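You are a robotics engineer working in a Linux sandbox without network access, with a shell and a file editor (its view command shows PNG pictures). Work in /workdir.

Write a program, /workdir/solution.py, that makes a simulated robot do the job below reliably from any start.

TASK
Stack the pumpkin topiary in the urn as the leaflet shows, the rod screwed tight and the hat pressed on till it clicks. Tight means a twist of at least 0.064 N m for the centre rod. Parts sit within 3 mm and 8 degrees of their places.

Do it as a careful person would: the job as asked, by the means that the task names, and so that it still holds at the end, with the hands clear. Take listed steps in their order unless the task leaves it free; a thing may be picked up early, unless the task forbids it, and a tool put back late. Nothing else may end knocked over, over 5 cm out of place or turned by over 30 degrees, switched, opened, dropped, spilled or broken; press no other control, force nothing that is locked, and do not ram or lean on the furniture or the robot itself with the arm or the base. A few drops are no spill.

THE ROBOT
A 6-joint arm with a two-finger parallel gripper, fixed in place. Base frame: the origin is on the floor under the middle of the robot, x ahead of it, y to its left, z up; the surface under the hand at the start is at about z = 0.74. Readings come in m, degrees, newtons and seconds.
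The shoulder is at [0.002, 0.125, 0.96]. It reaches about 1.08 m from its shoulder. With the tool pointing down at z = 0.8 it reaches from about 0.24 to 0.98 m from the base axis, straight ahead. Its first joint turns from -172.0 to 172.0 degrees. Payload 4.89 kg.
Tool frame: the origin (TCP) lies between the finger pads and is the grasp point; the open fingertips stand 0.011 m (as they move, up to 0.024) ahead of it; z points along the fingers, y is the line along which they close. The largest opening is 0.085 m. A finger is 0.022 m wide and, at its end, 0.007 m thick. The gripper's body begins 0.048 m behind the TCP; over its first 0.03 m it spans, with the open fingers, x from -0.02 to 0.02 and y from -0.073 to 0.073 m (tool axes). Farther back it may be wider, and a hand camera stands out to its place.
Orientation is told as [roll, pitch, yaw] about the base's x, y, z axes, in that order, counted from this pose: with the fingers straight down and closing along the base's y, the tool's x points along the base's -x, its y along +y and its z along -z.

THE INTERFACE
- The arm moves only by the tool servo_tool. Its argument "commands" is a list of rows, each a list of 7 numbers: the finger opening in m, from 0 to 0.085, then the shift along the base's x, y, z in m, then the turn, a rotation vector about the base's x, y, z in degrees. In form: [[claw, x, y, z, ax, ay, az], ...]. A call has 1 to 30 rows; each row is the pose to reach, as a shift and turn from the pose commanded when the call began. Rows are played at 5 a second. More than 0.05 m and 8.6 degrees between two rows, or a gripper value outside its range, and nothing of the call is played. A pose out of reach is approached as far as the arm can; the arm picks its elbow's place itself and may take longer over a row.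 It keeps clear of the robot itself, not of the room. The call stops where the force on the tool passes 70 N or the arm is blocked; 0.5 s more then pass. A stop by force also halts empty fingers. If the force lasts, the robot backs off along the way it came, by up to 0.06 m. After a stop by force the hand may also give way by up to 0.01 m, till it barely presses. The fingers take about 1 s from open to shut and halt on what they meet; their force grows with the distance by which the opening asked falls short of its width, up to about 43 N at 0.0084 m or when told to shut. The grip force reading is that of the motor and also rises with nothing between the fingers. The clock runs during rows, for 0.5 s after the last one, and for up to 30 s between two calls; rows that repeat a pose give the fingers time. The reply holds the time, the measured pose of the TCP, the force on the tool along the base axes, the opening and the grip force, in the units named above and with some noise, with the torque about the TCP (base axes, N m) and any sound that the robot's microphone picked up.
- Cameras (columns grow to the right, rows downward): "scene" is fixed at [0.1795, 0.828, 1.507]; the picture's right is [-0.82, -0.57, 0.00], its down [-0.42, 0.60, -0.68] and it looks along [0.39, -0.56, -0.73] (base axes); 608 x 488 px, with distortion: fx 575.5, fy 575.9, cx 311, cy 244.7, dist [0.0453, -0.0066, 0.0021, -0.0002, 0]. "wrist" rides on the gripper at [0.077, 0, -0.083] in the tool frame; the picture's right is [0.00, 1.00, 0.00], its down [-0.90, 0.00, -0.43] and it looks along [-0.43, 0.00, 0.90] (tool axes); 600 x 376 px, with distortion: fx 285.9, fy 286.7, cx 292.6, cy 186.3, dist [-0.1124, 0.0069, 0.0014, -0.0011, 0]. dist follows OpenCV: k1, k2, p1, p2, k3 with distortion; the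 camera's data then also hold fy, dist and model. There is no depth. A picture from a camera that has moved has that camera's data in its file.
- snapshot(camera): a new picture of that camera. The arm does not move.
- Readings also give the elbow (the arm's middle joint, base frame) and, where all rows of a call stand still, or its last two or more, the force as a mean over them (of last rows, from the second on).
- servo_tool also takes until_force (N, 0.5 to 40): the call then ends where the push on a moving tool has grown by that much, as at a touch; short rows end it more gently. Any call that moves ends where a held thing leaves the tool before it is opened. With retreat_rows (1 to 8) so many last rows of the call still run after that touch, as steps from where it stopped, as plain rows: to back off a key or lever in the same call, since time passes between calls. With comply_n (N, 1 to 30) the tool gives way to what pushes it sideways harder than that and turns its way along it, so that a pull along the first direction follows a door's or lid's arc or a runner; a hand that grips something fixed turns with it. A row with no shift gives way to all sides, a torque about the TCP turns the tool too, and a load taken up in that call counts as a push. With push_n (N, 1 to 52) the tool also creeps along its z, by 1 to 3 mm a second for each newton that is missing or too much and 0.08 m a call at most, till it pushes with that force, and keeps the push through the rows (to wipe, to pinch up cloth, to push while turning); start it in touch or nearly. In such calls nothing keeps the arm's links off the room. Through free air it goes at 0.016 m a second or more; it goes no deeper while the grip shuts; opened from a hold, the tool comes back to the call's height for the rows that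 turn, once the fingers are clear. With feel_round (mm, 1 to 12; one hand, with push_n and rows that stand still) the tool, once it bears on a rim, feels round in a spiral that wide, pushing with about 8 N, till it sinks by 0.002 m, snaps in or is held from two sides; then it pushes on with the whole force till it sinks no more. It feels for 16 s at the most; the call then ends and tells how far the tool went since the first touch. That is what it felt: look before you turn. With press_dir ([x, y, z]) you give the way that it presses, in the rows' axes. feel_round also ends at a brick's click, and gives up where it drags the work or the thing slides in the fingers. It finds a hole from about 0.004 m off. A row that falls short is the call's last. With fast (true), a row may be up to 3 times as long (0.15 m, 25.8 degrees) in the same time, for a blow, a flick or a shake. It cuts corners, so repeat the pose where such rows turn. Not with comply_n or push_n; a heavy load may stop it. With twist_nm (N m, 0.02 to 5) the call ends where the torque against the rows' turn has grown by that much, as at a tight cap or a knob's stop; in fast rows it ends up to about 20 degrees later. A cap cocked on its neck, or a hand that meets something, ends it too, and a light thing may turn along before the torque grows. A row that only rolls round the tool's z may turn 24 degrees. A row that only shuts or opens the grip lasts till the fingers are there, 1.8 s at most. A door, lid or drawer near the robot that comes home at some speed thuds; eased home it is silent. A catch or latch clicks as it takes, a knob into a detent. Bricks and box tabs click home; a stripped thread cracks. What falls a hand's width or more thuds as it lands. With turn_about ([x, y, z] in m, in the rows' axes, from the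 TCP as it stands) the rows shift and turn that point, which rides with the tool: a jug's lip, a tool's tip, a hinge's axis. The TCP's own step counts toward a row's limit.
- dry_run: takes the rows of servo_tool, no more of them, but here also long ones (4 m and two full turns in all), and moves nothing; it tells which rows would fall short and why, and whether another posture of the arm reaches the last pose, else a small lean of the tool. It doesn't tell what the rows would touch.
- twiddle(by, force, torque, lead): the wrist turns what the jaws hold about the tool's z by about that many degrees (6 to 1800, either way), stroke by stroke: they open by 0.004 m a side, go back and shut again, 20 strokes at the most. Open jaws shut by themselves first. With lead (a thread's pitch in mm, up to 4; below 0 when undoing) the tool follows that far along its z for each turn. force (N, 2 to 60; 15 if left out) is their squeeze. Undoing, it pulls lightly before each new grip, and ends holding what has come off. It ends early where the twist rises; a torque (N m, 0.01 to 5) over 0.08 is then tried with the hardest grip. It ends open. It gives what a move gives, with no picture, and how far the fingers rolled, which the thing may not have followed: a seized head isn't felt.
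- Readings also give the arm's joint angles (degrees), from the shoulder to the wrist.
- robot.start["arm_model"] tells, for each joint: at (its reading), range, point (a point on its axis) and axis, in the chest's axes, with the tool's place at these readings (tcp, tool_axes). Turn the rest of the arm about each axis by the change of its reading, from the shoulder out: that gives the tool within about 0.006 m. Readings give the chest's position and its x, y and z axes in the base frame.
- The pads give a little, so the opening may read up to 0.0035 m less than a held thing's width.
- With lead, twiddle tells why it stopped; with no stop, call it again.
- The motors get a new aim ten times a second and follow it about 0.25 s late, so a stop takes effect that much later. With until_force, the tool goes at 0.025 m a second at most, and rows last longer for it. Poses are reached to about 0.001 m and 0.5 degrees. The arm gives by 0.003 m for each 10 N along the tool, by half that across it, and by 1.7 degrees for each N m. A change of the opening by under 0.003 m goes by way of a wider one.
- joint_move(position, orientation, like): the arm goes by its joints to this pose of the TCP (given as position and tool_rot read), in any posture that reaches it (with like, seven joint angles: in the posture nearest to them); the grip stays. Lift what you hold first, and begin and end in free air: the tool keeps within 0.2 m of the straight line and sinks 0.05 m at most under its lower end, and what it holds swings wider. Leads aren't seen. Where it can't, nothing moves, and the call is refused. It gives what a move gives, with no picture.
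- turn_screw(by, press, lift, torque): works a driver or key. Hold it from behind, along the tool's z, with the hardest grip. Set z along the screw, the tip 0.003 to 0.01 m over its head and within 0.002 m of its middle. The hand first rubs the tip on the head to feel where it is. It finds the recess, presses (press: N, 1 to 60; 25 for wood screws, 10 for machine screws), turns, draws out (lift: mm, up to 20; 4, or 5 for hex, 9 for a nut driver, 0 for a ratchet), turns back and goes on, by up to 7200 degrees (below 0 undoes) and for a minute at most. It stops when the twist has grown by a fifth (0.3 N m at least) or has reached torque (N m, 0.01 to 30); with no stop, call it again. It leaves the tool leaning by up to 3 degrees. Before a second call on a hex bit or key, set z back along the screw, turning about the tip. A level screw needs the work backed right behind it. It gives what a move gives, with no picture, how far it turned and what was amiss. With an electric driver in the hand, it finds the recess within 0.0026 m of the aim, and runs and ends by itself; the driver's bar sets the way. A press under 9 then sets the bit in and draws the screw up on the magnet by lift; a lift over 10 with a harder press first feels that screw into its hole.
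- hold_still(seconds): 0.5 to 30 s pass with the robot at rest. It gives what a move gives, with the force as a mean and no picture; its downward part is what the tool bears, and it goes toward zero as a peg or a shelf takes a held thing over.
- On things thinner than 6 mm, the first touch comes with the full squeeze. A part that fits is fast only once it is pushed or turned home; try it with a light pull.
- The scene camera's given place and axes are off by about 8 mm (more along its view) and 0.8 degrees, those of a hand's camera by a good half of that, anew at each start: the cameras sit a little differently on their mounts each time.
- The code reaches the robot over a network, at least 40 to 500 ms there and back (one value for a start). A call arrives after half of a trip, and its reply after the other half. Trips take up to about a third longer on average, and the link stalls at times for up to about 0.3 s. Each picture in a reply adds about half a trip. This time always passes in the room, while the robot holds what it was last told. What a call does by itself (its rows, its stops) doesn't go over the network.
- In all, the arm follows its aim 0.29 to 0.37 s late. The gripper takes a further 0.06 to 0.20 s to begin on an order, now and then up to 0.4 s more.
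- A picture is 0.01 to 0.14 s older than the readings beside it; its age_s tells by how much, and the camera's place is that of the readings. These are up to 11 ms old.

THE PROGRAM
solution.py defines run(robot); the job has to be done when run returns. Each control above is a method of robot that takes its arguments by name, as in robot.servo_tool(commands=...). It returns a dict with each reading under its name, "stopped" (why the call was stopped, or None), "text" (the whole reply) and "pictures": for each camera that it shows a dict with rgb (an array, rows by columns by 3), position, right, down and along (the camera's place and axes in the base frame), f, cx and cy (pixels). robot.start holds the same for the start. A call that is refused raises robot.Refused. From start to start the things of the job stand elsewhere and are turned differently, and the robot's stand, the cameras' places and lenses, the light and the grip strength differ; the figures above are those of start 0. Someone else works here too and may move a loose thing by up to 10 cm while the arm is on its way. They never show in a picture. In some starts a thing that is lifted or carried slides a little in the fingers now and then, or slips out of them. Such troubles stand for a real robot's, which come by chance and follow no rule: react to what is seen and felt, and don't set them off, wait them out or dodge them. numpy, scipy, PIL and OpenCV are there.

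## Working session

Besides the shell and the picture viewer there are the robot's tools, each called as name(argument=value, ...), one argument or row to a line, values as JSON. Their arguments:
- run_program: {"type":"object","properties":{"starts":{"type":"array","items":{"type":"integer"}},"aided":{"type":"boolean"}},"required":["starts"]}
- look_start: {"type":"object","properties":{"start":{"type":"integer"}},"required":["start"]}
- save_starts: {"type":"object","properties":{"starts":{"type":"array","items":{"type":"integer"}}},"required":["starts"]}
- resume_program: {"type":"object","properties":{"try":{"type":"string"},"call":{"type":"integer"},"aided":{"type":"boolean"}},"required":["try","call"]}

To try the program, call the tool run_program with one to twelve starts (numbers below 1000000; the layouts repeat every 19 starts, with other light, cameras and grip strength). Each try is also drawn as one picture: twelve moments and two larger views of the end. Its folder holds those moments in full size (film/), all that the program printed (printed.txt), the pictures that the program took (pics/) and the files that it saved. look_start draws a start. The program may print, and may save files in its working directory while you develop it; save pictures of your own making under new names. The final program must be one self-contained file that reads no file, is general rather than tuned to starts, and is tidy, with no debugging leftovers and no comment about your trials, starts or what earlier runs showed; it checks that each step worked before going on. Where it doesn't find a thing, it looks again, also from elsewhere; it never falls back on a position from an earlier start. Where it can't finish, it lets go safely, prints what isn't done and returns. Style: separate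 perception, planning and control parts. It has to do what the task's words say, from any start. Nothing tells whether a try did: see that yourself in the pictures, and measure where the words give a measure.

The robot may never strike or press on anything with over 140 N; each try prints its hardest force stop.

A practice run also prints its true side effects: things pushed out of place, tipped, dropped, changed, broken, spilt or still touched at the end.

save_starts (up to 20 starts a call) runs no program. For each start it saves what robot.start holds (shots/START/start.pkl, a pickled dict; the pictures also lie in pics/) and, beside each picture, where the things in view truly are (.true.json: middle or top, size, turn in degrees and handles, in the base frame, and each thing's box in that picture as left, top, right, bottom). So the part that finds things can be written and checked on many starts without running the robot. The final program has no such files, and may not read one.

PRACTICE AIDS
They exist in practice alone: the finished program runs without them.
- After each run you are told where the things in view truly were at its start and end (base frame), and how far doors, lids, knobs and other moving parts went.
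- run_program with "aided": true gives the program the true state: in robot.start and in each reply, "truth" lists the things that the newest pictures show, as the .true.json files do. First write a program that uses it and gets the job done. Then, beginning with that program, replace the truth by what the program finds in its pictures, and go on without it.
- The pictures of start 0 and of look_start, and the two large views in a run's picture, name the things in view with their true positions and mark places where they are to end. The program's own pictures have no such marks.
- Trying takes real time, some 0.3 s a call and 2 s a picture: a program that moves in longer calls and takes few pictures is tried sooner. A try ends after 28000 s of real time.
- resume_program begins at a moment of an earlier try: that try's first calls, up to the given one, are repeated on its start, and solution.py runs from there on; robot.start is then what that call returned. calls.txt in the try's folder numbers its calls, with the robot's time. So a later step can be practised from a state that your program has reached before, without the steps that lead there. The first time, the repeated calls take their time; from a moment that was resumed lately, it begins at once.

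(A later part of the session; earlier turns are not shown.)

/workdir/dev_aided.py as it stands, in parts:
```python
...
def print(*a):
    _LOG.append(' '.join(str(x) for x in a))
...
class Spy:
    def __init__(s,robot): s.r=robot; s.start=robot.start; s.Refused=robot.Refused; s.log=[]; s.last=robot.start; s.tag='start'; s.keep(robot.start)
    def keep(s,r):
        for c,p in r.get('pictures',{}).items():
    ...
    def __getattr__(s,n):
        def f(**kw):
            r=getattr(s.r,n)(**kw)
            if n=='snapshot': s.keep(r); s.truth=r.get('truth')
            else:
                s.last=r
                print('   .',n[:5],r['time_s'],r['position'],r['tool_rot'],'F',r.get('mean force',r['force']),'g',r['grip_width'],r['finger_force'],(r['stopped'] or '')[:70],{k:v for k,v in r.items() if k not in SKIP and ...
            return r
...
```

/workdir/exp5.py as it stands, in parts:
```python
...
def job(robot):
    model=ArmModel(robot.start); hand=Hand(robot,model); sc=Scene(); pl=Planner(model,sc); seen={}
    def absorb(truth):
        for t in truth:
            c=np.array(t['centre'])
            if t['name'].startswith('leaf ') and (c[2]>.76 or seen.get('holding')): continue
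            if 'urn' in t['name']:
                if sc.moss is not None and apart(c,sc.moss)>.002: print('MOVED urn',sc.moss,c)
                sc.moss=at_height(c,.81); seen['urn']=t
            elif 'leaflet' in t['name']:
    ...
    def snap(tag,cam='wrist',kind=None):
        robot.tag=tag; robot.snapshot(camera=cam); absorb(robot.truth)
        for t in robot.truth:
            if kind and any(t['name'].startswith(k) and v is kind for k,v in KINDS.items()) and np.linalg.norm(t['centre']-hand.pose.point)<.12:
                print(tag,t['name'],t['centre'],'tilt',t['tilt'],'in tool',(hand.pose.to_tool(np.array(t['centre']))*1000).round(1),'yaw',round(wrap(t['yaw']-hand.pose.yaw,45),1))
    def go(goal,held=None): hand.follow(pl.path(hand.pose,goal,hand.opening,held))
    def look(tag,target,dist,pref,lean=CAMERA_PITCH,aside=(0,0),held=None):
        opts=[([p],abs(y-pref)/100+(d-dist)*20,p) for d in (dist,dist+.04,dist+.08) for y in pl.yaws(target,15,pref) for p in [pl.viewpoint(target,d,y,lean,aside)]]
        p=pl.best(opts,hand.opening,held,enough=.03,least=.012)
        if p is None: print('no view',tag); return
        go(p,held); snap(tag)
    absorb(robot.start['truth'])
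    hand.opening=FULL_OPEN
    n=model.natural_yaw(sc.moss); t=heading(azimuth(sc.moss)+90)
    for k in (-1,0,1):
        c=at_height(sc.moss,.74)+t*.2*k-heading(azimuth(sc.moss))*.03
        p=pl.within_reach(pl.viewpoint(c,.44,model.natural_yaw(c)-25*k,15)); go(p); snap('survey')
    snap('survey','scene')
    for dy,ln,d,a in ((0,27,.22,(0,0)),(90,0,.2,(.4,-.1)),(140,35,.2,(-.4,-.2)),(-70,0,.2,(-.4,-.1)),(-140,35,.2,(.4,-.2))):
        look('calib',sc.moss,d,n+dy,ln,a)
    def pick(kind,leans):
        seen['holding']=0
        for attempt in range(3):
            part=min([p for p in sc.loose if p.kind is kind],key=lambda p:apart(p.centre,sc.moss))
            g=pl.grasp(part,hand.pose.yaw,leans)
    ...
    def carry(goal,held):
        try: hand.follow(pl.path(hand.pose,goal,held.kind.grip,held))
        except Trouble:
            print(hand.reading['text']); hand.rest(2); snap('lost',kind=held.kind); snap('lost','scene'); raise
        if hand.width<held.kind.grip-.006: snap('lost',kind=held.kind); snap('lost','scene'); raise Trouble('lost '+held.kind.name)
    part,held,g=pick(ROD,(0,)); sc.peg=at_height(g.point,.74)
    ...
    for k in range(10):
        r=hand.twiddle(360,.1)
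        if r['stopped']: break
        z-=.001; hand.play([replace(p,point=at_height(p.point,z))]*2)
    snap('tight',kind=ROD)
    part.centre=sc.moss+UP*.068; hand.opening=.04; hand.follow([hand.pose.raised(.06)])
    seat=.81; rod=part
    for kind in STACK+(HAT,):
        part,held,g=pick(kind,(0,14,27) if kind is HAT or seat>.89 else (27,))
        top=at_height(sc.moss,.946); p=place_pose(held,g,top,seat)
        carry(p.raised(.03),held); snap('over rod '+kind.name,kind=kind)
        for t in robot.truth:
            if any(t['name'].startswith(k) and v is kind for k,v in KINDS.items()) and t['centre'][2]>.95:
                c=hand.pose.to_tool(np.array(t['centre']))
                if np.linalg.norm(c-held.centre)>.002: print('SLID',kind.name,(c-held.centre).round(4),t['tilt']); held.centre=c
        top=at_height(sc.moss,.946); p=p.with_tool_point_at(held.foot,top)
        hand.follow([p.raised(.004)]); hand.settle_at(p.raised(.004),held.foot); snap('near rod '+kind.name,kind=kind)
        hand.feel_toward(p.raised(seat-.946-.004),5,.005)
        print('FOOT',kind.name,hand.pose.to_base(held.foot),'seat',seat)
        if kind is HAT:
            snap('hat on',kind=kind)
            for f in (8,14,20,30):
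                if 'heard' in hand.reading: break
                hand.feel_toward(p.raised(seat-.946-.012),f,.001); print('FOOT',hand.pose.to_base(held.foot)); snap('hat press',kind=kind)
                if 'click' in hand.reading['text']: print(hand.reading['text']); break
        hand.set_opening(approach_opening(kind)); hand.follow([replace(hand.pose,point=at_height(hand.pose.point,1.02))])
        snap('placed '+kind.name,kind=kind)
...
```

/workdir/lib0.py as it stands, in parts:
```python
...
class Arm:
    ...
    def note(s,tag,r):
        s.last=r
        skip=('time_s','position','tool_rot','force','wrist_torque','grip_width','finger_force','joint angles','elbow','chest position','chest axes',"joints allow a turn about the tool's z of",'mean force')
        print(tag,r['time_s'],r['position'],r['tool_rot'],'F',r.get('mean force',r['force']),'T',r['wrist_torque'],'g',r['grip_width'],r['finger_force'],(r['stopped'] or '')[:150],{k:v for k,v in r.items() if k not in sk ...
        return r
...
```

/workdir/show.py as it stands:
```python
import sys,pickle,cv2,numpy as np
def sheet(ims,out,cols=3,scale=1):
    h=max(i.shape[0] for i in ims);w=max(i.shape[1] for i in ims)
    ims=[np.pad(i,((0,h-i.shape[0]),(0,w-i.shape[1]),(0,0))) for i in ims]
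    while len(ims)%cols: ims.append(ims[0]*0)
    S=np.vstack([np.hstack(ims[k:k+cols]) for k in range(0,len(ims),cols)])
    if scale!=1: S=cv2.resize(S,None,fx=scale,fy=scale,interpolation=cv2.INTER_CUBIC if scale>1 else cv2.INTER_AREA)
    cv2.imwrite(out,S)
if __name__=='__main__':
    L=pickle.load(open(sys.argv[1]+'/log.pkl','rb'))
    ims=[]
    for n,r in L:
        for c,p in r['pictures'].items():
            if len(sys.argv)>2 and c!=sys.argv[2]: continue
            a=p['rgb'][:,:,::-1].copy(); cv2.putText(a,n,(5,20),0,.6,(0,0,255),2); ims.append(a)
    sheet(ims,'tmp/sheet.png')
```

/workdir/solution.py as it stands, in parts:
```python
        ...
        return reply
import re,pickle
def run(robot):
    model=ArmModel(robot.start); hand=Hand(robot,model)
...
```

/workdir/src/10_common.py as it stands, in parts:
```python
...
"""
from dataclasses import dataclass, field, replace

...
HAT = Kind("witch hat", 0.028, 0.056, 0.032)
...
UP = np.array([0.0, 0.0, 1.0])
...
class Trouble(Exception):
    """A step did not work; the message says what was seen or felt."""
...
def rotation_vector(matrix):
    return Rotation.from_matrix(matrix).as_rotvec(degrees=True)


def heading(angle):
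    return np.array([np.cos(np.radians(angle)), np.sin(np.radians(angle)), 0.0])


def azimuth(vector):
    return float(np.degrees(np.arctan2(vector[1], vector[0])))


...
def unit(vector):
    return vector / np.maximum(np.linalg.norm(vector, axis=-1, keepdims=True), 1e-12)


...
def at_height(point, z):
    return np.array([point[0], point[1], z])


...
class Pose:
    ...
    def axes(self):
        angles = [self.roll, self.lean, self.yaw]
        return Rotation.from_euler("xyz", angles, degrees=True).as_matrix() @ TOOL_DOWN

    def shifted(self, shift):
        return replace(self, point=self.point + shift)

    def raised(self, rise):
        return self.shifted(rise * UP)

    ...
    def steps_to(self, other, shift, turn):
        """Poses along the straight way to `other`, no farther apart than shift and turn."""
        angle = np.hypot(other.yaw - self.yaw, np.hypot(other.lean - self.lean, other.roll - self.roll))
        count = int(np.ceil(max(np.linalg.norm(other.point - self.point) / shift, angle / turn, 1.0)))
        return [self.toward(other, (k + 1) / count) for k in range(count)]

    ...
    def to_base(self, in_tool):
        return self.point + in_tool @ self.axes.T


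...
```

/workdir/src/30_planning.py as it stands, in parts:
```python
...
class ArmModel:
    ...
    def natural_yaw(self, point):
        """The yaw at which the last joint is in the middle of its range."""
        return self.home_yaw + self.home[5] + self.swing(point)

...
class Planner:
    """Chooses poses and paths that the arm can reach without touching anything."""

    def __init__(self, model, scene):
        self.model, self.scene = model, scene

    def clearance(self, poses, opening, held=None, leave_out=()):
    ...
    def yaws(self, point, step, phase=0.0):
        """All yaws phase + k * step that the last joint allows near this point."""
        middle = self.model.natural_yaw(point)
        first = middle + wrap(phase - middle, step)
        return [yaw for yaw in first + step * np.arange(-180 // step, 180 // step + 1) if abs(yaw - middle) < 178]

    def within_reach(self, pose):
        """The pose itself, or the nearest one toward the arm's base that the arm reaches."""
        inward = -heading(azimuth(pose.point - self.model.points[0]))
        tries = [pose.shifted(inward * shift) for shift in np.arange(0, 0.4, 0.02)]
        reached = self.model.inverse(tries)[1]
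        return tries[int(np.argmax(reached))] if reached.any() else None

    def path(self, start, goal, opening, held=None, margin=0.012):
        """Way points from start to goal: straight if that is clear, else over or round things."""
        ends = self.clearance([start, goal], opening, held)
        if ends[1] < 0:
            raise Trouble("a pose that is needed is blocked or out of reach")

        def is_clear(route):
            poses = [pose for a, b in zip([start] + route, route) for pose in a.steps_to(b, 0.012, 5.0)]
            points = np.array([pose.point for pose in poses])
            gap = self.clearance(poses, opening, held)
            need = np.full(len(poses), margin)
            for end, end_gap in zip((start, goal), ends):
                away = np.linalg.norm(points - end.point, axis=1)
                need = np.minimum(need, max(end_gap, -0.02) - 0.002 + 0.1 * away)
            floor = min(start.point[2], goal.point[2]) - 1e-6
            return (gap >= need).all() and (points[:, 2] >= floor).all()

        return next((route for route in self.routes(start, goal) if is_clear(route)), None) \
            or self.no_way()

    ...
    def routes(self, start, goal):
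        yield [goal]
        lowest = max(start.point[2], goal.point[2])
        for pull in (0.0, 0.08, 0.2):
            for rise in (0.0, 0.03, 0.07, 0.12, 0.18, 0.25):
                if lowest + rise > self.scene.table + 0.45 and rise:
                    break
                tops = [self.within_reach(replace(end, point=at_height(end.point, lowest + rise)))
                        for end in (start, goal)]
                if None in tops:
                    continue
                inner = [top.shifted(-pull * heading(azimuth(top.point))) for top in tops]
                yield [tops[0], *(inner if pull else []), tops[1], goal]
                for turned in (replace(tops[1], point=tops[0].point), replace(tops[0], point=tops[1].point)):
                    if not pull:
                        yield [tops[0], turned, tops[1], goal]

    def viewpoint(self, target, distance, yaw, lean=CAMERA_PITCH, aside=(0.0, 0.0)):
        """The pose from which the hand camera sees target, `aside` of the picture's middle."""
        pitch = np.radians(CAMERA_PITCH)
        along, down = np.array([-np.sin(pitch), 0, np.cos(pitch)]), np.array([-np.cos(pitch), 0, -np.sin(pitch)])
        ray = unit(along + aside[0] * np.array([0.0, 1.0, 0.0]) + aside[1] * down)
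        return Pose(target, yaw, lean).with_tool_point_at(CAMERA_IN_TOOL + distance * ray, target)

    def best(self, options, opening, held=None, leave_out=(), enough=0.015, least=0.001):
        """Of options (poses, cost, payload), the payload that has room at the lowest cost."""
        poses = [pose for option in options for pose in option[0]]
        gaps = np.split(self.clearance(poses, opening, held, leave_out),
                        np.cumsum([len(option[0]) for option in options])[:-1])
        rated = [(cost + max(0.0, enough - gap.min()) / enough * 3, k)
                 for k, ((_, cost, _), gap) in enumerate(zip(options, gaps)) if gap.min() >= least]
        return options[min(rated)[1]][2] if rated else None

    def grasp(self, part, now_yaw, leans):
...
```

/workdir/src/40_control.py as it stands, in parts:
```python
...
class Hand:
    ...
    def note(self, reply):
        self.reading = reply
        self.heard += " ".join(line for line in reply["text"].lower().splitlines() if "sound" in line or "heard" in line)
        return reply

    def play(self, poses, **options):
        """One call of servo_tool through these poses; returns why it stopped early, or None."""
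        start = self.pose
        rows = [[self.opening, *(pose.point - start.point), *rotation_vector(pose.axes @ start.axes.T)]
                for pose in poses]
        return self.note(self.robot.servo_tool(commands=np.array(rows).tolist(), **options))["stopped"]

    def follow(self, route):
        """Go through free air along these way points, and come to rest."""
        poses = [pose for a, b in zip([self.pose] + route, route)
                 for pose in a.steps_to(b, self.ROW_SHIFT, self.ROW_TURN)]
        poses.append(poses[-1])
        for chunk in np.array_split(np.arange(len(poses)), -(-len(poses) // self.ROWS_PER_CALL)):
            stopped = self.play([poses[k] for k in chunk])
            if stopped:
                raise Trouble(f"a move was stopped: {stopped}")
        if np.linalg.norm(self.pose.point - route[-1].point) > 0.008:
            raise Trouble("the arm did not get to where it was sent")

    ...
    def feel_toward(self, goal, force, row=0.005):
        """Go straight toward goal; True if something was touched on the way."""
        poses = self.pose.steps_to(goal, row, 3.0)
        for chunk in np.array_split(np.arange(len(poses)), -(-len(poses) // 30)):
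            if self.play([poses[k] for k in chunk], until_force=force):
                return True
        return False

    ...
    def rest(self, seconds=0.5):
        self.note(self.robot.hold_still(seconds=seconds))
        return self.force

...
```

```bash
cd /workdir; python3 - <<'EOF'
import pickle,re,numpy as np,glob,cv2
from show import sheet
M=pickle.load(open('runs/011_start1/map.pkl','rb'))
pts=[]
for z,dy,ln,r,q,ok,t,P in M:
    if 'body' in t:
        m=re.match(r'would fall short: row ([\d, ]+)',t)
        k=int(re.search(r'\(row (\d+)',t).group(1))-1
        pts.append((q[k,1].round(),q[k,0].round(),q[k,2].round(),float(re.search(r'short by ([\d.]+)',t).group(1))))
print(M[0][6]); print(M[3][6])
pts.sort(); print([tuple(map(float,p)) for p in pts[::4]])
sheet([cv2.imread(f) for f in sorted(glob.glob('runs/011_start1/pics/*wrist.png'))[1:]],'tmp/sheet.png',2)
EOF
```

```text
would fall short: row 6, 7, 8, 9, 10, 11, 12, 13, 14, 15, 16, 17, 18, 19, 20, 21, 22, 23, 24, 25, 26, 27, 28, 29, 30 (row 6: the arm would meet the robot's body; short by 0.012 m and 2.0 degrees; no clear posture reaches the last pose from here)
would fall short: row 13, 14, 15, 16, 17, 18, 19, 20, 21, 22, 23, 24, 25, 26, 27, 28, 29, 30 (row 13: the arm would meet the robot's body; short by 0.015 m and 1.0 degrees; another posture of the arm reaches the last pose)
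[(-41.0, -136.0, 133.0, 0.017), (-29.0, -114.0, 121.0, 0.025), (-19.0, -114.0, 144.0, 0.036), (-14.0, -111.0, 140.0, 0.016), (-13.0, -108.0, 111.0, 0.01), (-11.0, -112.0, 150.0, 0.007), (-4.0, -117.0, 105.0, 0.021), (-2.0, -111.0, 130.0, 0.026), (0.0, -115.0, 99.0, 0.004), (4.0, -118.0, 121.0, 0.018), (8.0, -114.0, 153.0, 0.062), (10.0, -115.0, 117.0, 0.006), (10.0, -108.0, 149.0, 0.012), (14.0, -114.0, 83.0, 0.03), (16.0, -110.0, 91.0, 0.006), (18.0, -114.0, 137.0, 0.015), (20.0, -113.0, 139.0, 0.016), (21.0, -109.0, 83.0, 0.003), (22.0, -110.0, 97.0, 0.008), (25.0, -110.0, 128.0, 0.016), (25.0, -109.0, 156.0, 0.008), (29.0, -113.0, 92.0, 0.019), (29.0, -82.0, 162.0, 0.021), (32.0, -114.0, 114.0, 0.027), (34.0, -114.0, 105.0, 0.013), (35.0, -115.0, 80.0, 0.019), (36.0, -115.0, 76.0, 0.016), (41.0, -119.0, 95.0, 0.022), (45.0, -123.0, 80.0, 0.027), (45.0, -122.0, 72.0, 0.025)]
```

View /workdir/tmp/sheet.png

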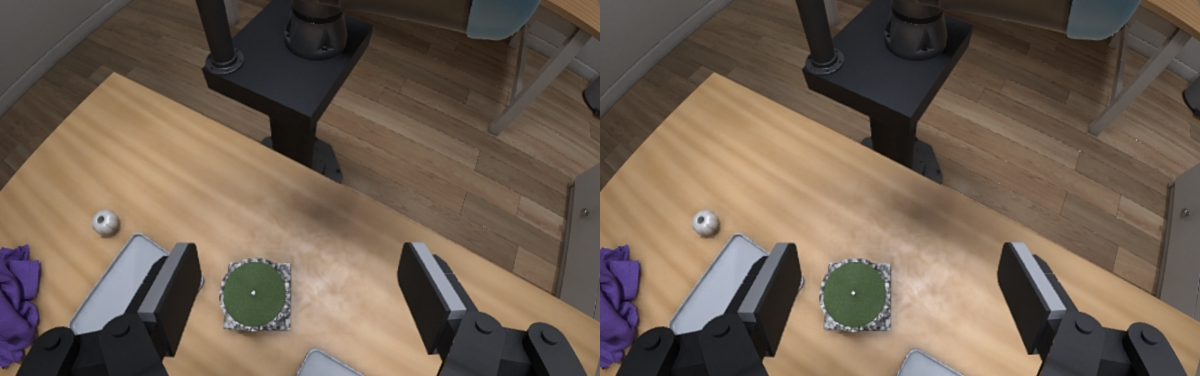

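```bash
cd /workdir
python3 - <<'EOF'
s=open('src/30_planning.py').read()
s=s.replace('''    def __init__(self, model, scene):
        self.model, self.scene = model, scene
''','''    def __init__(self, model, scene, hand):
        self.model, self.scene, self.hand = model, scene, hand

    def via_hub(self, start, goal):
        """Way points that change the attitude in open space, between the base and the urn."""
        middle = self.scene.moss if self.scene.moss is not None else (start.point + goal.point) / 2
        hub = 0.52 * heading(azimuth(middle)) + (self.scene.table + 0.34) * UP
        return [replace(start, point=hub), replace(goal, point=hub)]

    def robot_accepts(self, poses):
        """Whether the robot, which knows its own body, would reach these poses."""
        way = self.via_hub(self.hand.pose, poses[0]) + [poses[0]]
        return self.hand.rehearse(way, poses[1:])[-len(poses):].all()
''')
s=s.replace('''        return next((route for route in self.routes(start, goal) if is_clear(route)), None) \\
            or self.no_way()

    @staticmethod
    def no_way():
        raise Trouble("no clear path was found for the arm")
''','''        for route in self.routes(start, goal):
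            if is_clear(route) and self.hand.rehearse(route).all():
                return route
        raise Trouble("no clear path was found for the arm")
''')
s=s.replace('''    def path(self, start, goal, opening, held=None, margin=0.012):
        """Way points from start to goal: straight if that is clear, else over or round things."""
''','''    def path(self, goal, opening, held=None, margin=0.012):
        """Way points from here to goal: straight if that is clear, else over or round things."""
        start = self.hand.pose
''')
a=s.index("        for pull in (0.0, 0.08, 0.2):"); b=s.index("    def viewpoint")
s=s[:a]+'''        for detour in (False, True):
            for rise in (0.0, 0.03, 0.07, 0.12, 0.18, 0.25):
                if rise and lowest + rise > self.scene.table + 0.42:
                    break
                leave, arrive = (self.within_reach(replace(end, point=at_height(end.point, lowest + rise)))
                                 for end in (start, goal))
                if leave is None or arrive is None:
                    continue
                if detour:
                    yield [leave, *self.via_hub(start, goal), arrive, goal]
                    yield [leave, *self.via_hub(start, goal), goal]
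                else:
                    yield [leave, arrive, goal]
                    yield [leave, replace(arrive, point=leave.point), arrive, goal]
                    yield [leave, replace(leave, point=arrive.point), arrive, goal]
        yield [*self.via_hub(start, goal), goal]

'''+s[b:]
s=s.replace("        return options[min(rated)[1]][2] if rated else None\n","        return next((options[k][2] for _, k in sorted(rated) if self.robot_accepts(options[k][0])), None)\n")
s=s.replace("            floor = min(start.point[2], goal.point[2]) - 1e-6\n            return (gap >= need).all() and (points[:, 2] >= floor).all()","            return (gap >= need).all()")
open('src/30_planning.py','w').write(s)
s=open('src/40_control.py').read()
a=s.index("    def play("); b=s.index("    def follow(")
s=s[:a]+'''    def rows(self, poses):
        start, rows, last = self.pose, [], np.zeros(3)
        for pose in poses:
            turn = rotation_vector(pose.axes @ start.axes.T)
            last = min((turn, turn - 360 * unit(turn)), key=lambda way: np.linalg.norm(way - last))
            rows.append([self.opening, *(pose.point - start.point), *last])
        return np.array(rows).tolist()

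    def play(self, poses, **options):
        """One call of servo_tool through these poses; returns why it stopped early, or None."""
        return self.note(self.robot.servo_tool(commands=self.rows(poses), **options))["stopped"]

    def rehearse(self, route, then=()):
        """For poses along the route, and those in `then`: whether the robot would reach them."""
        for stretch in (1, 1.5, 2, 3, 5, 9):
            poses = [pose for a, b in zip([self.pose] + route, route)
                     for pose in a.steps_to(b, 0.04 * stretch, 12.0 * stretch)] + list(then)
            if len(poses) <= 30:
                break
        reached = np.ones(len(poses), bool)
        try:
            short = re.search(r"would fall short: rows? ([\\d, ]+)", self.robot.dry_run(commands=self.rows(poses))["text"])
        except self.robot.Refused:
            return ~reached
        if short:
            reached[[int(row) - 1 for row in re.findall(r"\\d+", short.group(1))]] = False
        return reached

'''+s[b:]
s=s.replace('''        self.heard += " ".join(line for line in reply["text"].lower().splitlines() if "sound" in line or "heard" in line)
''','''        self.heard += f" {reply.get('heard') or ''}"
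''')
open('src/40_control.py','w').write(s)
s=open('src/10_common.py').read()
s=s.replace("from dataclasses","import re\nfrom dataclasses")
open('src/10_common.py','w').write(s)
s=open('dev_aided.py').read()
s=s.replace("            else:\n                s.last=r","            elif n!='dry_run':\n                s.last=r")
s=s.replace("'F',r.get('mean force',r['force']),","'F',r.get('mean force',r['force']),'T',r['wrist_torque'],")
open('dev_aided.py','w').write(s)
s=open('exp5.py').read()
s=s.replace("Planner(model,sc)","Planner(model,sc,hand)").replace("pl.path(hand.pose,","pl.path(")
s=s.replace("for d in (dist,dist+.04,dist+.08) for y in pl.yaws(target,15,pref) for p in [pl.viewpoint(target,d,y,lean,aside)]]","for d in (dist,dist+.04,dist+.08) for ln in (lean,lean+15,lean+30) for y in pl.yaws(target,15,pref) for p in [pl.viewpoint(target,d,y,ln,aside)]]").replace("+(d-dist)*20,p)","+(d-dist)*20+(ln-lean)/8,p)")
s=s.replace("p=pl.within_reach(pl.viewpoint(c,.44,model.natural_yaw(c)-25*k,15)); go(p); snap('survey')","""opts=[([p],j+abs(y)/60,p) for j in range(6) for y in (0,-25,25,50,-50) for cc in [c-t*.04*k*j] for p in [pl.within_reach(pl.viewpoint(cc,.44,model.natural_yaw(cc)-25*k+y,15))] if p]
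        go(pl.best(opts,.085)); snap('survey')""")
s=s.replace("(0,14,27) if kind is HAT or seat>.89 else (27,)","(0,14,27,35,42) if kind is HAT or seat>.89 else (27,35,42)")
s=s.replace("        hand.feel_toward(p.raised(seat-.946-.004),5,.005)\n","""        for k in range(5):
            hand.feel_toward(p.raised(seat-.946-.004),5,.005)
            if hand.pose.to_base(held.foot)[2]<seat+.003 or 'heard' in hand.reading: break
            print('EARLY',hand.pose.to_base(held.foot)); snap('early',kind=kind); f=hand.rest(1); f[2]=0
            d=unit(f)*(.0004+np.linalg.norm(f)*.00015)*(np.linalg.norm(f)>.6)
            now=hand.pose.shifted(d); hand.play([now]*3); p=replace(p,point=at_height(now.point,p.point[2]))
""")
s=s.replace("        if hand.width<held.kind.grip-.006:","        if hand.width<held.kind.grip-.006:")
open('exp5.py','w').write(s)
EOF
cat src/10_common.py src/30_planning.py src/40_control.py dev_aided.py exp5.py > solution.py; cp solution.py aided_v1.py; python3 -c "import solution"
```

```text
(no output)
```

run_program(
  starts=[20,21,7,8,9,10],
  aided=true,
)

```text
start 20: the program ran to its end; ended at 277 s after 138 calls; force stops 0; side effects: tp large is still touched; picture: runs/012_start20/film.png
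truly, at the start (base frame, m): granite urn middle [0.249, -0.553, 0.781], turned -60.0 degrees; large bored pumpkin middle [0.122, -0.604, 0.764], turned -82.0 degrees; leaf collar middle [0.315, -0.724, 0.744], turned 64.0 degrees; medium bored pumpkin middle [-0.076, -0.597, 0.757], turned -6.0 degrees; leaf collar middle [0.434, -0.661, 0.748], turned 47.0 degrees; small bored pumpkin middle [0.132, -0.722, 0.759], turned 113.0 degrees; centre rod middle [0.415, -0.735, 0.814], turned -180.0 degrees; witch hat middle [0.222, -0.786, 0.768], turned -56.0 degrees
truly, at the end (base frame, m): granite urn middle [0.249, -0.553, 0.781], turned -60.0 degrees; large bored pumpkin middle [0.056, -0.648, 0.814], turned -85.0 degrees; leaf collar middle [0.315, -0.724, 0.744], turned 64.0 degrees; leaf collar middle [0.434, -0.661, 0.748], turned 47.0 degrees; small bored pumpkin middle [0.132, -0.722, 0.759], turned 113.0 degrees; centre rod middle [0.249, -0.553, 0.878], turned -131.0 degrees; witch hat middle [0.222, -0.786, 0.768], turned -56.0 degrees; pumpkin tray middle [0.07, -0.68, 0.746], turned -180.0 degrees; purple t-shirt middle [-0.155, -0.832, 0.776], its own corners (two of the hem, then the upper outer ends) [[-0.075, -0.832, 0.742], [-0.148, -0.843, 0.742], [-0.202, -0.74, 0.741], [-0.1, -0.915, 0.741]], the middle of its top edge [-0.237, -0.819, 0.745], 19% lying open; topiary leaflet middle [0.217, -0.951, 0.873], turned -178.0 degrees; trimming tray middle [0.45, -0.68, 0.752], turned 180.0 degrees
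no clear path was found for the arm

start 21: the program ran to its end; ended at 526 s after 656 calls; force stops 0; side effects: none; picture: runs/012_start21/film.png
truly, at the start (base frame, m): granite urn middle [0.221, -0.591, 0.781], turned 179.0 degrees; large bored pumpkin middle [0.01, -0.422, 0.76], turned -150.0 degrees; leaf collar middle [0.508, -0.541, 0.744], turned -100.0 degrees; medium bored pumpkin middle [0.154, -0.755, 0.757], turned 117.0 degrees; leaf collar middle [0.268, -0.736, 0.744], turned 67.0 degrees; small bored pumpkin middle [-0.121, -0.51, 0.755], turned 46.0 degrees; centre rod middle [0.365, -0.685, 0.814], turned -180.0 degrees; witch hat middle [0.397, -0.609, 0.772], turned 33.0 degrees; trimming tray middle [0.4, -0.63, 0.752], turned -180.0 degrees
truly, at the end (base frame, m): granite urn middle [0.221, -0.591, 0.781], turned 179.0 degrees; large bored pumpkin middle [0.221, -0.59, 0.83], turned -146.0 degrees; leaf collar middle [0.221, -0.59, 0.898], turned -101.0 degrees; medium bored pumpkin middle [0.221, -0.59, 0.876], turned 134.0 degrees; leaf collar middle [0.221, -0.591, 0.854], turned 89.0 degrees; witch hat middle [0.221, -0.591, 0.962], turned 30.0 degrees; trimming tray middle [0.4, -0.633, 0.752], turned 179.0 degrees; pumpkin tray middle [0.009, -0.637, 0.746], turned 178.0 degrees; topiary leaflet middle [0.197, -0.92, 0.873], turned -178.0 degrees

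start 7: the program ran to its end; ended at 487 s after 303 calls; force stops 0; side effects: none; picture: runs/012_start7/film.png
truly, at the start (base frame, m): granite urn middle [0.687, 0.415, 0.781], turned -169.0 degrees; large bored pumpkin middle [0.679, 0.228, 0.765], turned -13.0 degrees; leaf collar middle [0.545, 0.482, 0.744], turned 18.0 degrees; medium bored pumpkin middle [0.402, 0.379, 0.757], turned 157.0 degrees; leaf collar middle [0.472, 0.754, 0.744], turned 79.0 degrees; small bored pumpkin middle [0.517, 0.327, 0.755], turned 51.0 degrees; centre rod middle [0.635, 0.565, 0.814], turned -90.0 degrees; witch hat middle [0.635, 0.632, 0.772], turned 132.0 degrees; pumpkin tray middle [0.597, 0.205, 0.746], turned -100.0 degrees; topiary leaflet middle [0.875, 0.41, 0.873], turned -90.0 degrees; purple t-shirt middle [0.732, -0.005, 0.776], its own corners (two of the hem, then the upper outer ends) [[0.732, 0.075, 0.742], [0.743, 0.002, 0.742], [0.64, -0.052, 0.741], [0.815, 0.05, 0.741]], the middle of its top edge [0.719, -0.087, 0.745], 19% lying open; trimming tray middle [0.58, 0.6, 0.752], turned -90.0 degrees
truly, at the end (base frame, m): granite urn middle [0.687, 0.415, 0.781], turned -169.0 degrees; large bored pumpkin middle [0.688, 0.415, 0.83], turned 10.0 degrees; leaf collar middle [0.687, 0.415, 0.854], turned 12.0 degrees; medium bored pumpkin middle [0.687, 0.415, 0.876], turned 147.0 degrees; leaf collar middle [0.687, 0.414, 0.898], turned 101.0 degrees; witch hat middle [0.687, 0.415, 0.962], turned 112.0 degrees; topiary leaflet middle [0.875, 0.41, 0.873], turned -90.0 degrees; pumpkin tray middle [0.597, 0.205, 0.746], turned -100.0 degrees; trimming tray middle [0.58, 0.6, 0.752], turned -90.0 degrees

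start 8: the program ran to its end; ended at 457 s after 269 calls; force stops 0; side effects: none; picture: runs/012_start8/film.png
truly, at the start (base frame, m): granite urn middle [0.568, 0.349, 0.781], turned -18.0 degrees; large bored pumpkin middle [0.7, 0.298, 0.76], turned 73.0 degrees; leaf collar middle [0.453, 0.36, 0.744], turned 88.0 degrees; medium bored pumpkin middle [0.63, 0.151, 0.761], turned -71.0 degrees; leaf collar middle [0.4, 0.496, 0.744], turned -109.0 degrees; small bored pumpkin middle [0.401, 0.177, 0.755], turned -14.0 degrees; centre rod middle [0.635, 0.515, 0.814], turned -90.0 degrees; witch hat middle [0.697, 0.392, 0.768], turned -145.0 degrees; pumpkin tray middle [0.58, 0.17, 0.746], turned -90.0 degrees; purple t-shirt middle [0.732, -0.055, 0.776], its own corners (two of the hem, then the upper outer ends) [[0.732, 0.025, 0.742], [0.743, -0.047, 0.742], [0.64, -0.102, 0.741], [0.815, 0.0, 0.741]], the middle of its top edge [0.719, -0.137, 0.745], 19% lying open
truly, at the end (base frame, m): granite urn middle [0.568, 0.349, 0.781], turned -18.0 degrees; large bored pumpkin middle [0.568, 0.35, 0.83], turned 72.0 degrees; leaf collar middle [0.568, 0.35, 0.854], turned 72.0 degrees; medium bored pumpkin middle [0.568, 0.349, 0.876], turned -63.0 degrees; leaf collar middle [0.568, 0.349, 0.898], turned -108.0 degrees; witch hat middle [0.568, 0.349, 0.962], turned -130.0 degrees; pumpkin tray middle [0.58, 0.17, 0.746], turned -90.0 degrees; trimming tray middle [0.58, 0.55, 0.752], turned -90.0 degrees; topiary leaflet middle [0.875, 0.36, 0.873], turned -90.0 degrees

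start 9: the program ran to its end; ended at 342 s after 141 calls; force stops 0; side effects: none; picture: runs/012_start9/film.png
truly, at the start (base frame, m): granite urn middle [0.38, -0.617, 0.781], turned 176.0 degrees; large bored pumpkin middle [0.286, -0.45, 0.76], turned -131.0 degrees; leaf collar middle [0.381, -0.466, 0.744], turned -87.0 degrees; medium bored pumpkin middle [0.326, -0.763, 0.757], turned 69.0 degrees; leaf collar middle [0.567, -0.632, 0.748], turned -109.0 degrees; small bored pumpkin middle [0.149, -0.501, 0.755], turned 169.0 degrees; centre rod middle [0.521, -0.68, 0.814], turned 179.0 degrees; witch hat middle [0.467, -0.775, 0.768], turned 110.0 degrees
truly, at the end (base frame, m): granite urn middle [0.38, -0.617, 0.781], turned 176.0 degrees; large bored pumpkin middle [0.38, -0.617, 0.83], turned -140.0 degrees; leaf collar middle [0.382, -0.466, 0.744], turned -100.0 degrees; medium bored pumpkin middle [0.326, -0.763, 0.757], turned 69.0 degrees; leaf collar middle [0.567, -0.632, 0.748], turned -109.0 degrees; centre rod middle [0.38, -0.617, 0.878], turned -128.0 degrees; witch hat middle [0.467, -0.775, 0.768], turned 110.0 degrees; trimming tray middle [0.557, -0.626, 0.752], turned 179.0 degrees; pumpkin tray middle [0.165, -0.646, 0.746], turned 174.0 degrees
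a move was stopped: stopped in row 7: the held thing left the tool; the commanded pose is now the measured one

start 10: the program ran to its end; ended at 457 s after 286 calls; force stops 0; side effects: none; picture: runs/012_start10/film.png
truly, at the start (base frame, m): granite urn middle [0.561, 0.272, 0.781], turned -149.0 degrees; large bored pumpkin middle [0.713, 0.157, 0.76], turned -95.0 degrees; leaf collar middle [0.544, 0.411, 0.748], turned -112.0 degrees; medium bored pumpkin middle [0.559, 0.076, 0.761], turned -38.0 degrees; leaf collar middle [0.702, 0.314, 0.744], turned -88.0 degrees; small bored pumpkin middle [0.412, 0.247, 0.755], turned -31.0 degrees; centre rod middle [0.635, 0.415, 0.814], turned -90.0 degrees; witch hat middle [0.478, 0.598, 0.768], turned -3.0 degrees; trimming tray middle [0.58, 0.45, 0.752], turned -90.0 degrees
truly, at the end (base frame, m): granite urn middle [0.561, 0.272, 0.781], turned -149.0 degrees; large bored pumpkin middle [0.56, 0.272, 0.83], turned -111.0 degrees; leaf collar middle [0.56, 0.272, 0.854], turned -104.0 degrees; medium bored pumpkin middle [0.561, 0.272, 0.876], turned -71.0 degrees; leaf collar middle [0.561, 0.272, 0.898], turned -103.0 degrees; small bored pumpkin middle [0.56, 0.273, 0.918], turned -3.0 degrees; witch hat middle [0.561, 0.272, 0.962], turned -3.0 degrees; pumpkin tray middle [0.58, 0.07, 0.746], turned -90.0 degrees; trimming tray middle [0.58, 0.45, 0.752], turned -90.0 degrees; topiary leaflet middle [0.863, 0.237, 0.873], turned -90.0 degrees
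```

```bash
cd /workdir
for s in 20 9; do echo == $s; tail -12 runs/012_start$s/log.txt | cut -c1-200; done; grep "MOVED\|SLID\|TOUCHED\|no view\|leant\|EARLY" runs/012*/log.txt | cut -c1-200; grep -A8 "GRASP leaf" runs/012_start21/log.txt | cut -c1-150 | tail -9;  grep -A6 "GRASP witch" runs/012_start21/log.txt | cut -c1-150
```

```text
== 20
force: [-0.3, 0.5, 0.5]
wrist_torque: [0.0, 0.02, -0.01]
grip_width: 0.0566
finger_force: 24.7
joint angles: [-111.7, 36.2, 0.0, 91.9, 114.8, 66.3, 59.6]
elbow: [-0.0269, -0.2361, 1.302]
joints allow a turn about the tool's z of: [110.0, -230.0]
chest position: [-0.0001, -0.0002, 0.96]
chest axes: [[1.0, 0.0, 0.0], [0.0, 1.0, 0.0], [0.0, 0.0, 1.0]]
   . hold_ 277.0 [0.0507, -0.6485, 0.8228] [0.0, 27.0, -174.1] F [-0.08, -0.03, -0.11] T [-0.05, 0.02, 0.02] g 0.0566 24.5  
lost large bored pumpkin [0.056, -0.648, 0.814] tilt 0 in tool [ 0.7  0.  10.3] yaw -0.9
TROUBLE no clear path was found for the arm
== 9
wrist_torque: [0.02, -0.02, -0.02]
grip_width: 0.0
finger_force: 17.0
joint angles: [-79.0, 17.5, 0.0, 95.1, 96.2, 69.0, 50.0]
elbow: [0.0922, -0.1211, 1.3667]
joints allow a turn about the tool's z of: [120.0, -220.0]
chest position: [-0.0001, 0.0, 0.9599]
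chest axes: [[1.0, 0.0, 0.0001], [0.0, 1.0, 0.0], [-0.0001, 0.0, 1.0]]
heard: thud
stopped in row 7: the held thing left the tool; the commanded pose is now the measured one
   . hold_ 341.0 [0.3761, -0.4707, 0.9683] [0.4, 26.3, -132.0] F [-0.03, -0.09, 0.02] T [0.0, 0.02, -0.02] g 0.0 16.3  
TROUBLE a move was stopped: stopped in row 7: the held thing left the tool; the commanded pose is now the measured one
runs/012_start10/log.txt:EARLY [0.560794   0.27297702 0.8807335 ]
runs/012_start10/log.txt:SLID white pumpkin [-0.0013 -0.0003 -0.0028] 0
runs/012_start20/log.txt:MOVED orange pumpkin [ 0.122 -0.604  0.764] [ 0.054 -0.649  0.764]
runs/012_start21/log.txt:SLID witch hat [-0.0002  0.0005 -0.0024] 0
runs/012_start7/log.txt:EARLY [0.6863292  0.41501117 0.94139004]
runs/012_start7/log.txt:EARLY [0.68626402 0.41463756 0.91258686]
runs/012_start7/log.txt:EARLY [0.68621647 0.41432865 0.91128785]
runs/012_start7/log.txt:EARLY [0.68631647 0.41432865 0.90998785]
runs/012_start7/log.txt:EARLY [0.68651647 0.41422865 0.90898785]
GRASP leaf collar Pose(point=array([ 0.507995  , -0.5410035 ,  0.76389782]), yaw=np.float64(35.0), lean=0, roll=0.0)
   . servo 373.6 [0.5085, -0.5404, 0.7709] [0.2, 0.0, 35.2] F [-0.2, 0.1, -0.2] T [-0.03, -0.01, 0.01] g 0.0604 0.1  
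   . servo 374.8 [0.508, -0.5418, 0.7721] [0.1, 0.0, 35.1] F [-0.2, 1.6, -0.8] T [0.01, 0.0, 0.02] g 0.0604 0.1  
   . servo 376.1 [0.5075, -0.5409, 0.772] [0.1, 0.0, 34.7] F [0.8, -0.8, 0.1] T [0.03, -0.02, 0.0] g 0.0604 0.1  
   . servo 377.3 [0.5086, -0.5404, 0.7719] [0.1, 0.0, 35.2] F [0.0, 0.3, 0.5] T [-0.02, -0.01, 0.01] g 0.0604 0.0  
   . servo 378.7 [0.508, -0.5419, 0.7639] [0.2, 0.0, 35.1] F [0.3, -0.6, -1.0] T [-0.01, 0.01, 0.0] g 0.0604 0.1  
   . servo 379.9 [0.5075, -0.5408, 0.764] [-0.4, 0.1, 34.7] F [-0.4, 0.2, 0.0] T [0.0, -0.01, -0.01] g 0.0604 0.0  
   . servo 381.1 [0.5085, -0.5405, 0.7641] [0.2, 0.0, 35.2] F [-0.6, -0.2, -0.5] T [-0.01, 0.0, 0.01] g 0.0604 0.0  
   . servo 382.3 [0.5077, -0.5408, 0.764] [0.1, 0.0, 35.1] F [-1.1, 0.3, -0.5] T [0.02, 0.0, 0.0] g 0.0604 0.1  
GRASP witch hat Pose(point=array([ 0.397     , -0.611     ,  0.77297704]), yaw=np.float64(-46.75), lean=0, roll=0.0)
   . servo 500.3 [0.3963, -0.6118, 0.7804] [0.2, 0.0, -46.8] F [-0.2, 0.4, -0.5] T [-0.01, 0.03, 0.01] g 0.0537 0.1  
   . servo 501.5 [0.3971, -0.6115, 0.7817] [0.2, 0.0, -46.8] F [-0.2, 0.3, 0.3] T [0.0, 0.0, 0.0] g 0.0537 0.0  
   . servo 502.7 [0.3967, -0.6105, 0.7817] [-0.3, 0.1, -46.8] F [0.0, 0.6, 0.3] T [0.03, 0.05, 0.02] g 0.0537 0.2  
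   . servo 503.9 [0.3971, -0.6112, 0.7807] [0.2, 0.0, -46.8] F [0.2, 0.9, 0.0] T [0.03, 0.0, 0.01] g 0.0537 0.1  
   . servo 505.1 [0.397, -0.6107, 0.7729] [0.2, 0.0, -46.8] F [-0.3, 0.0, -0.9] T [-0.01, -0.02, -0.03] g 0.0537 0.1  
at witch hat witch hat [0.397, -0.611, 0.772] tilt 0 in tool [-0.2 -0.2  0.9] yaw -11.2
```

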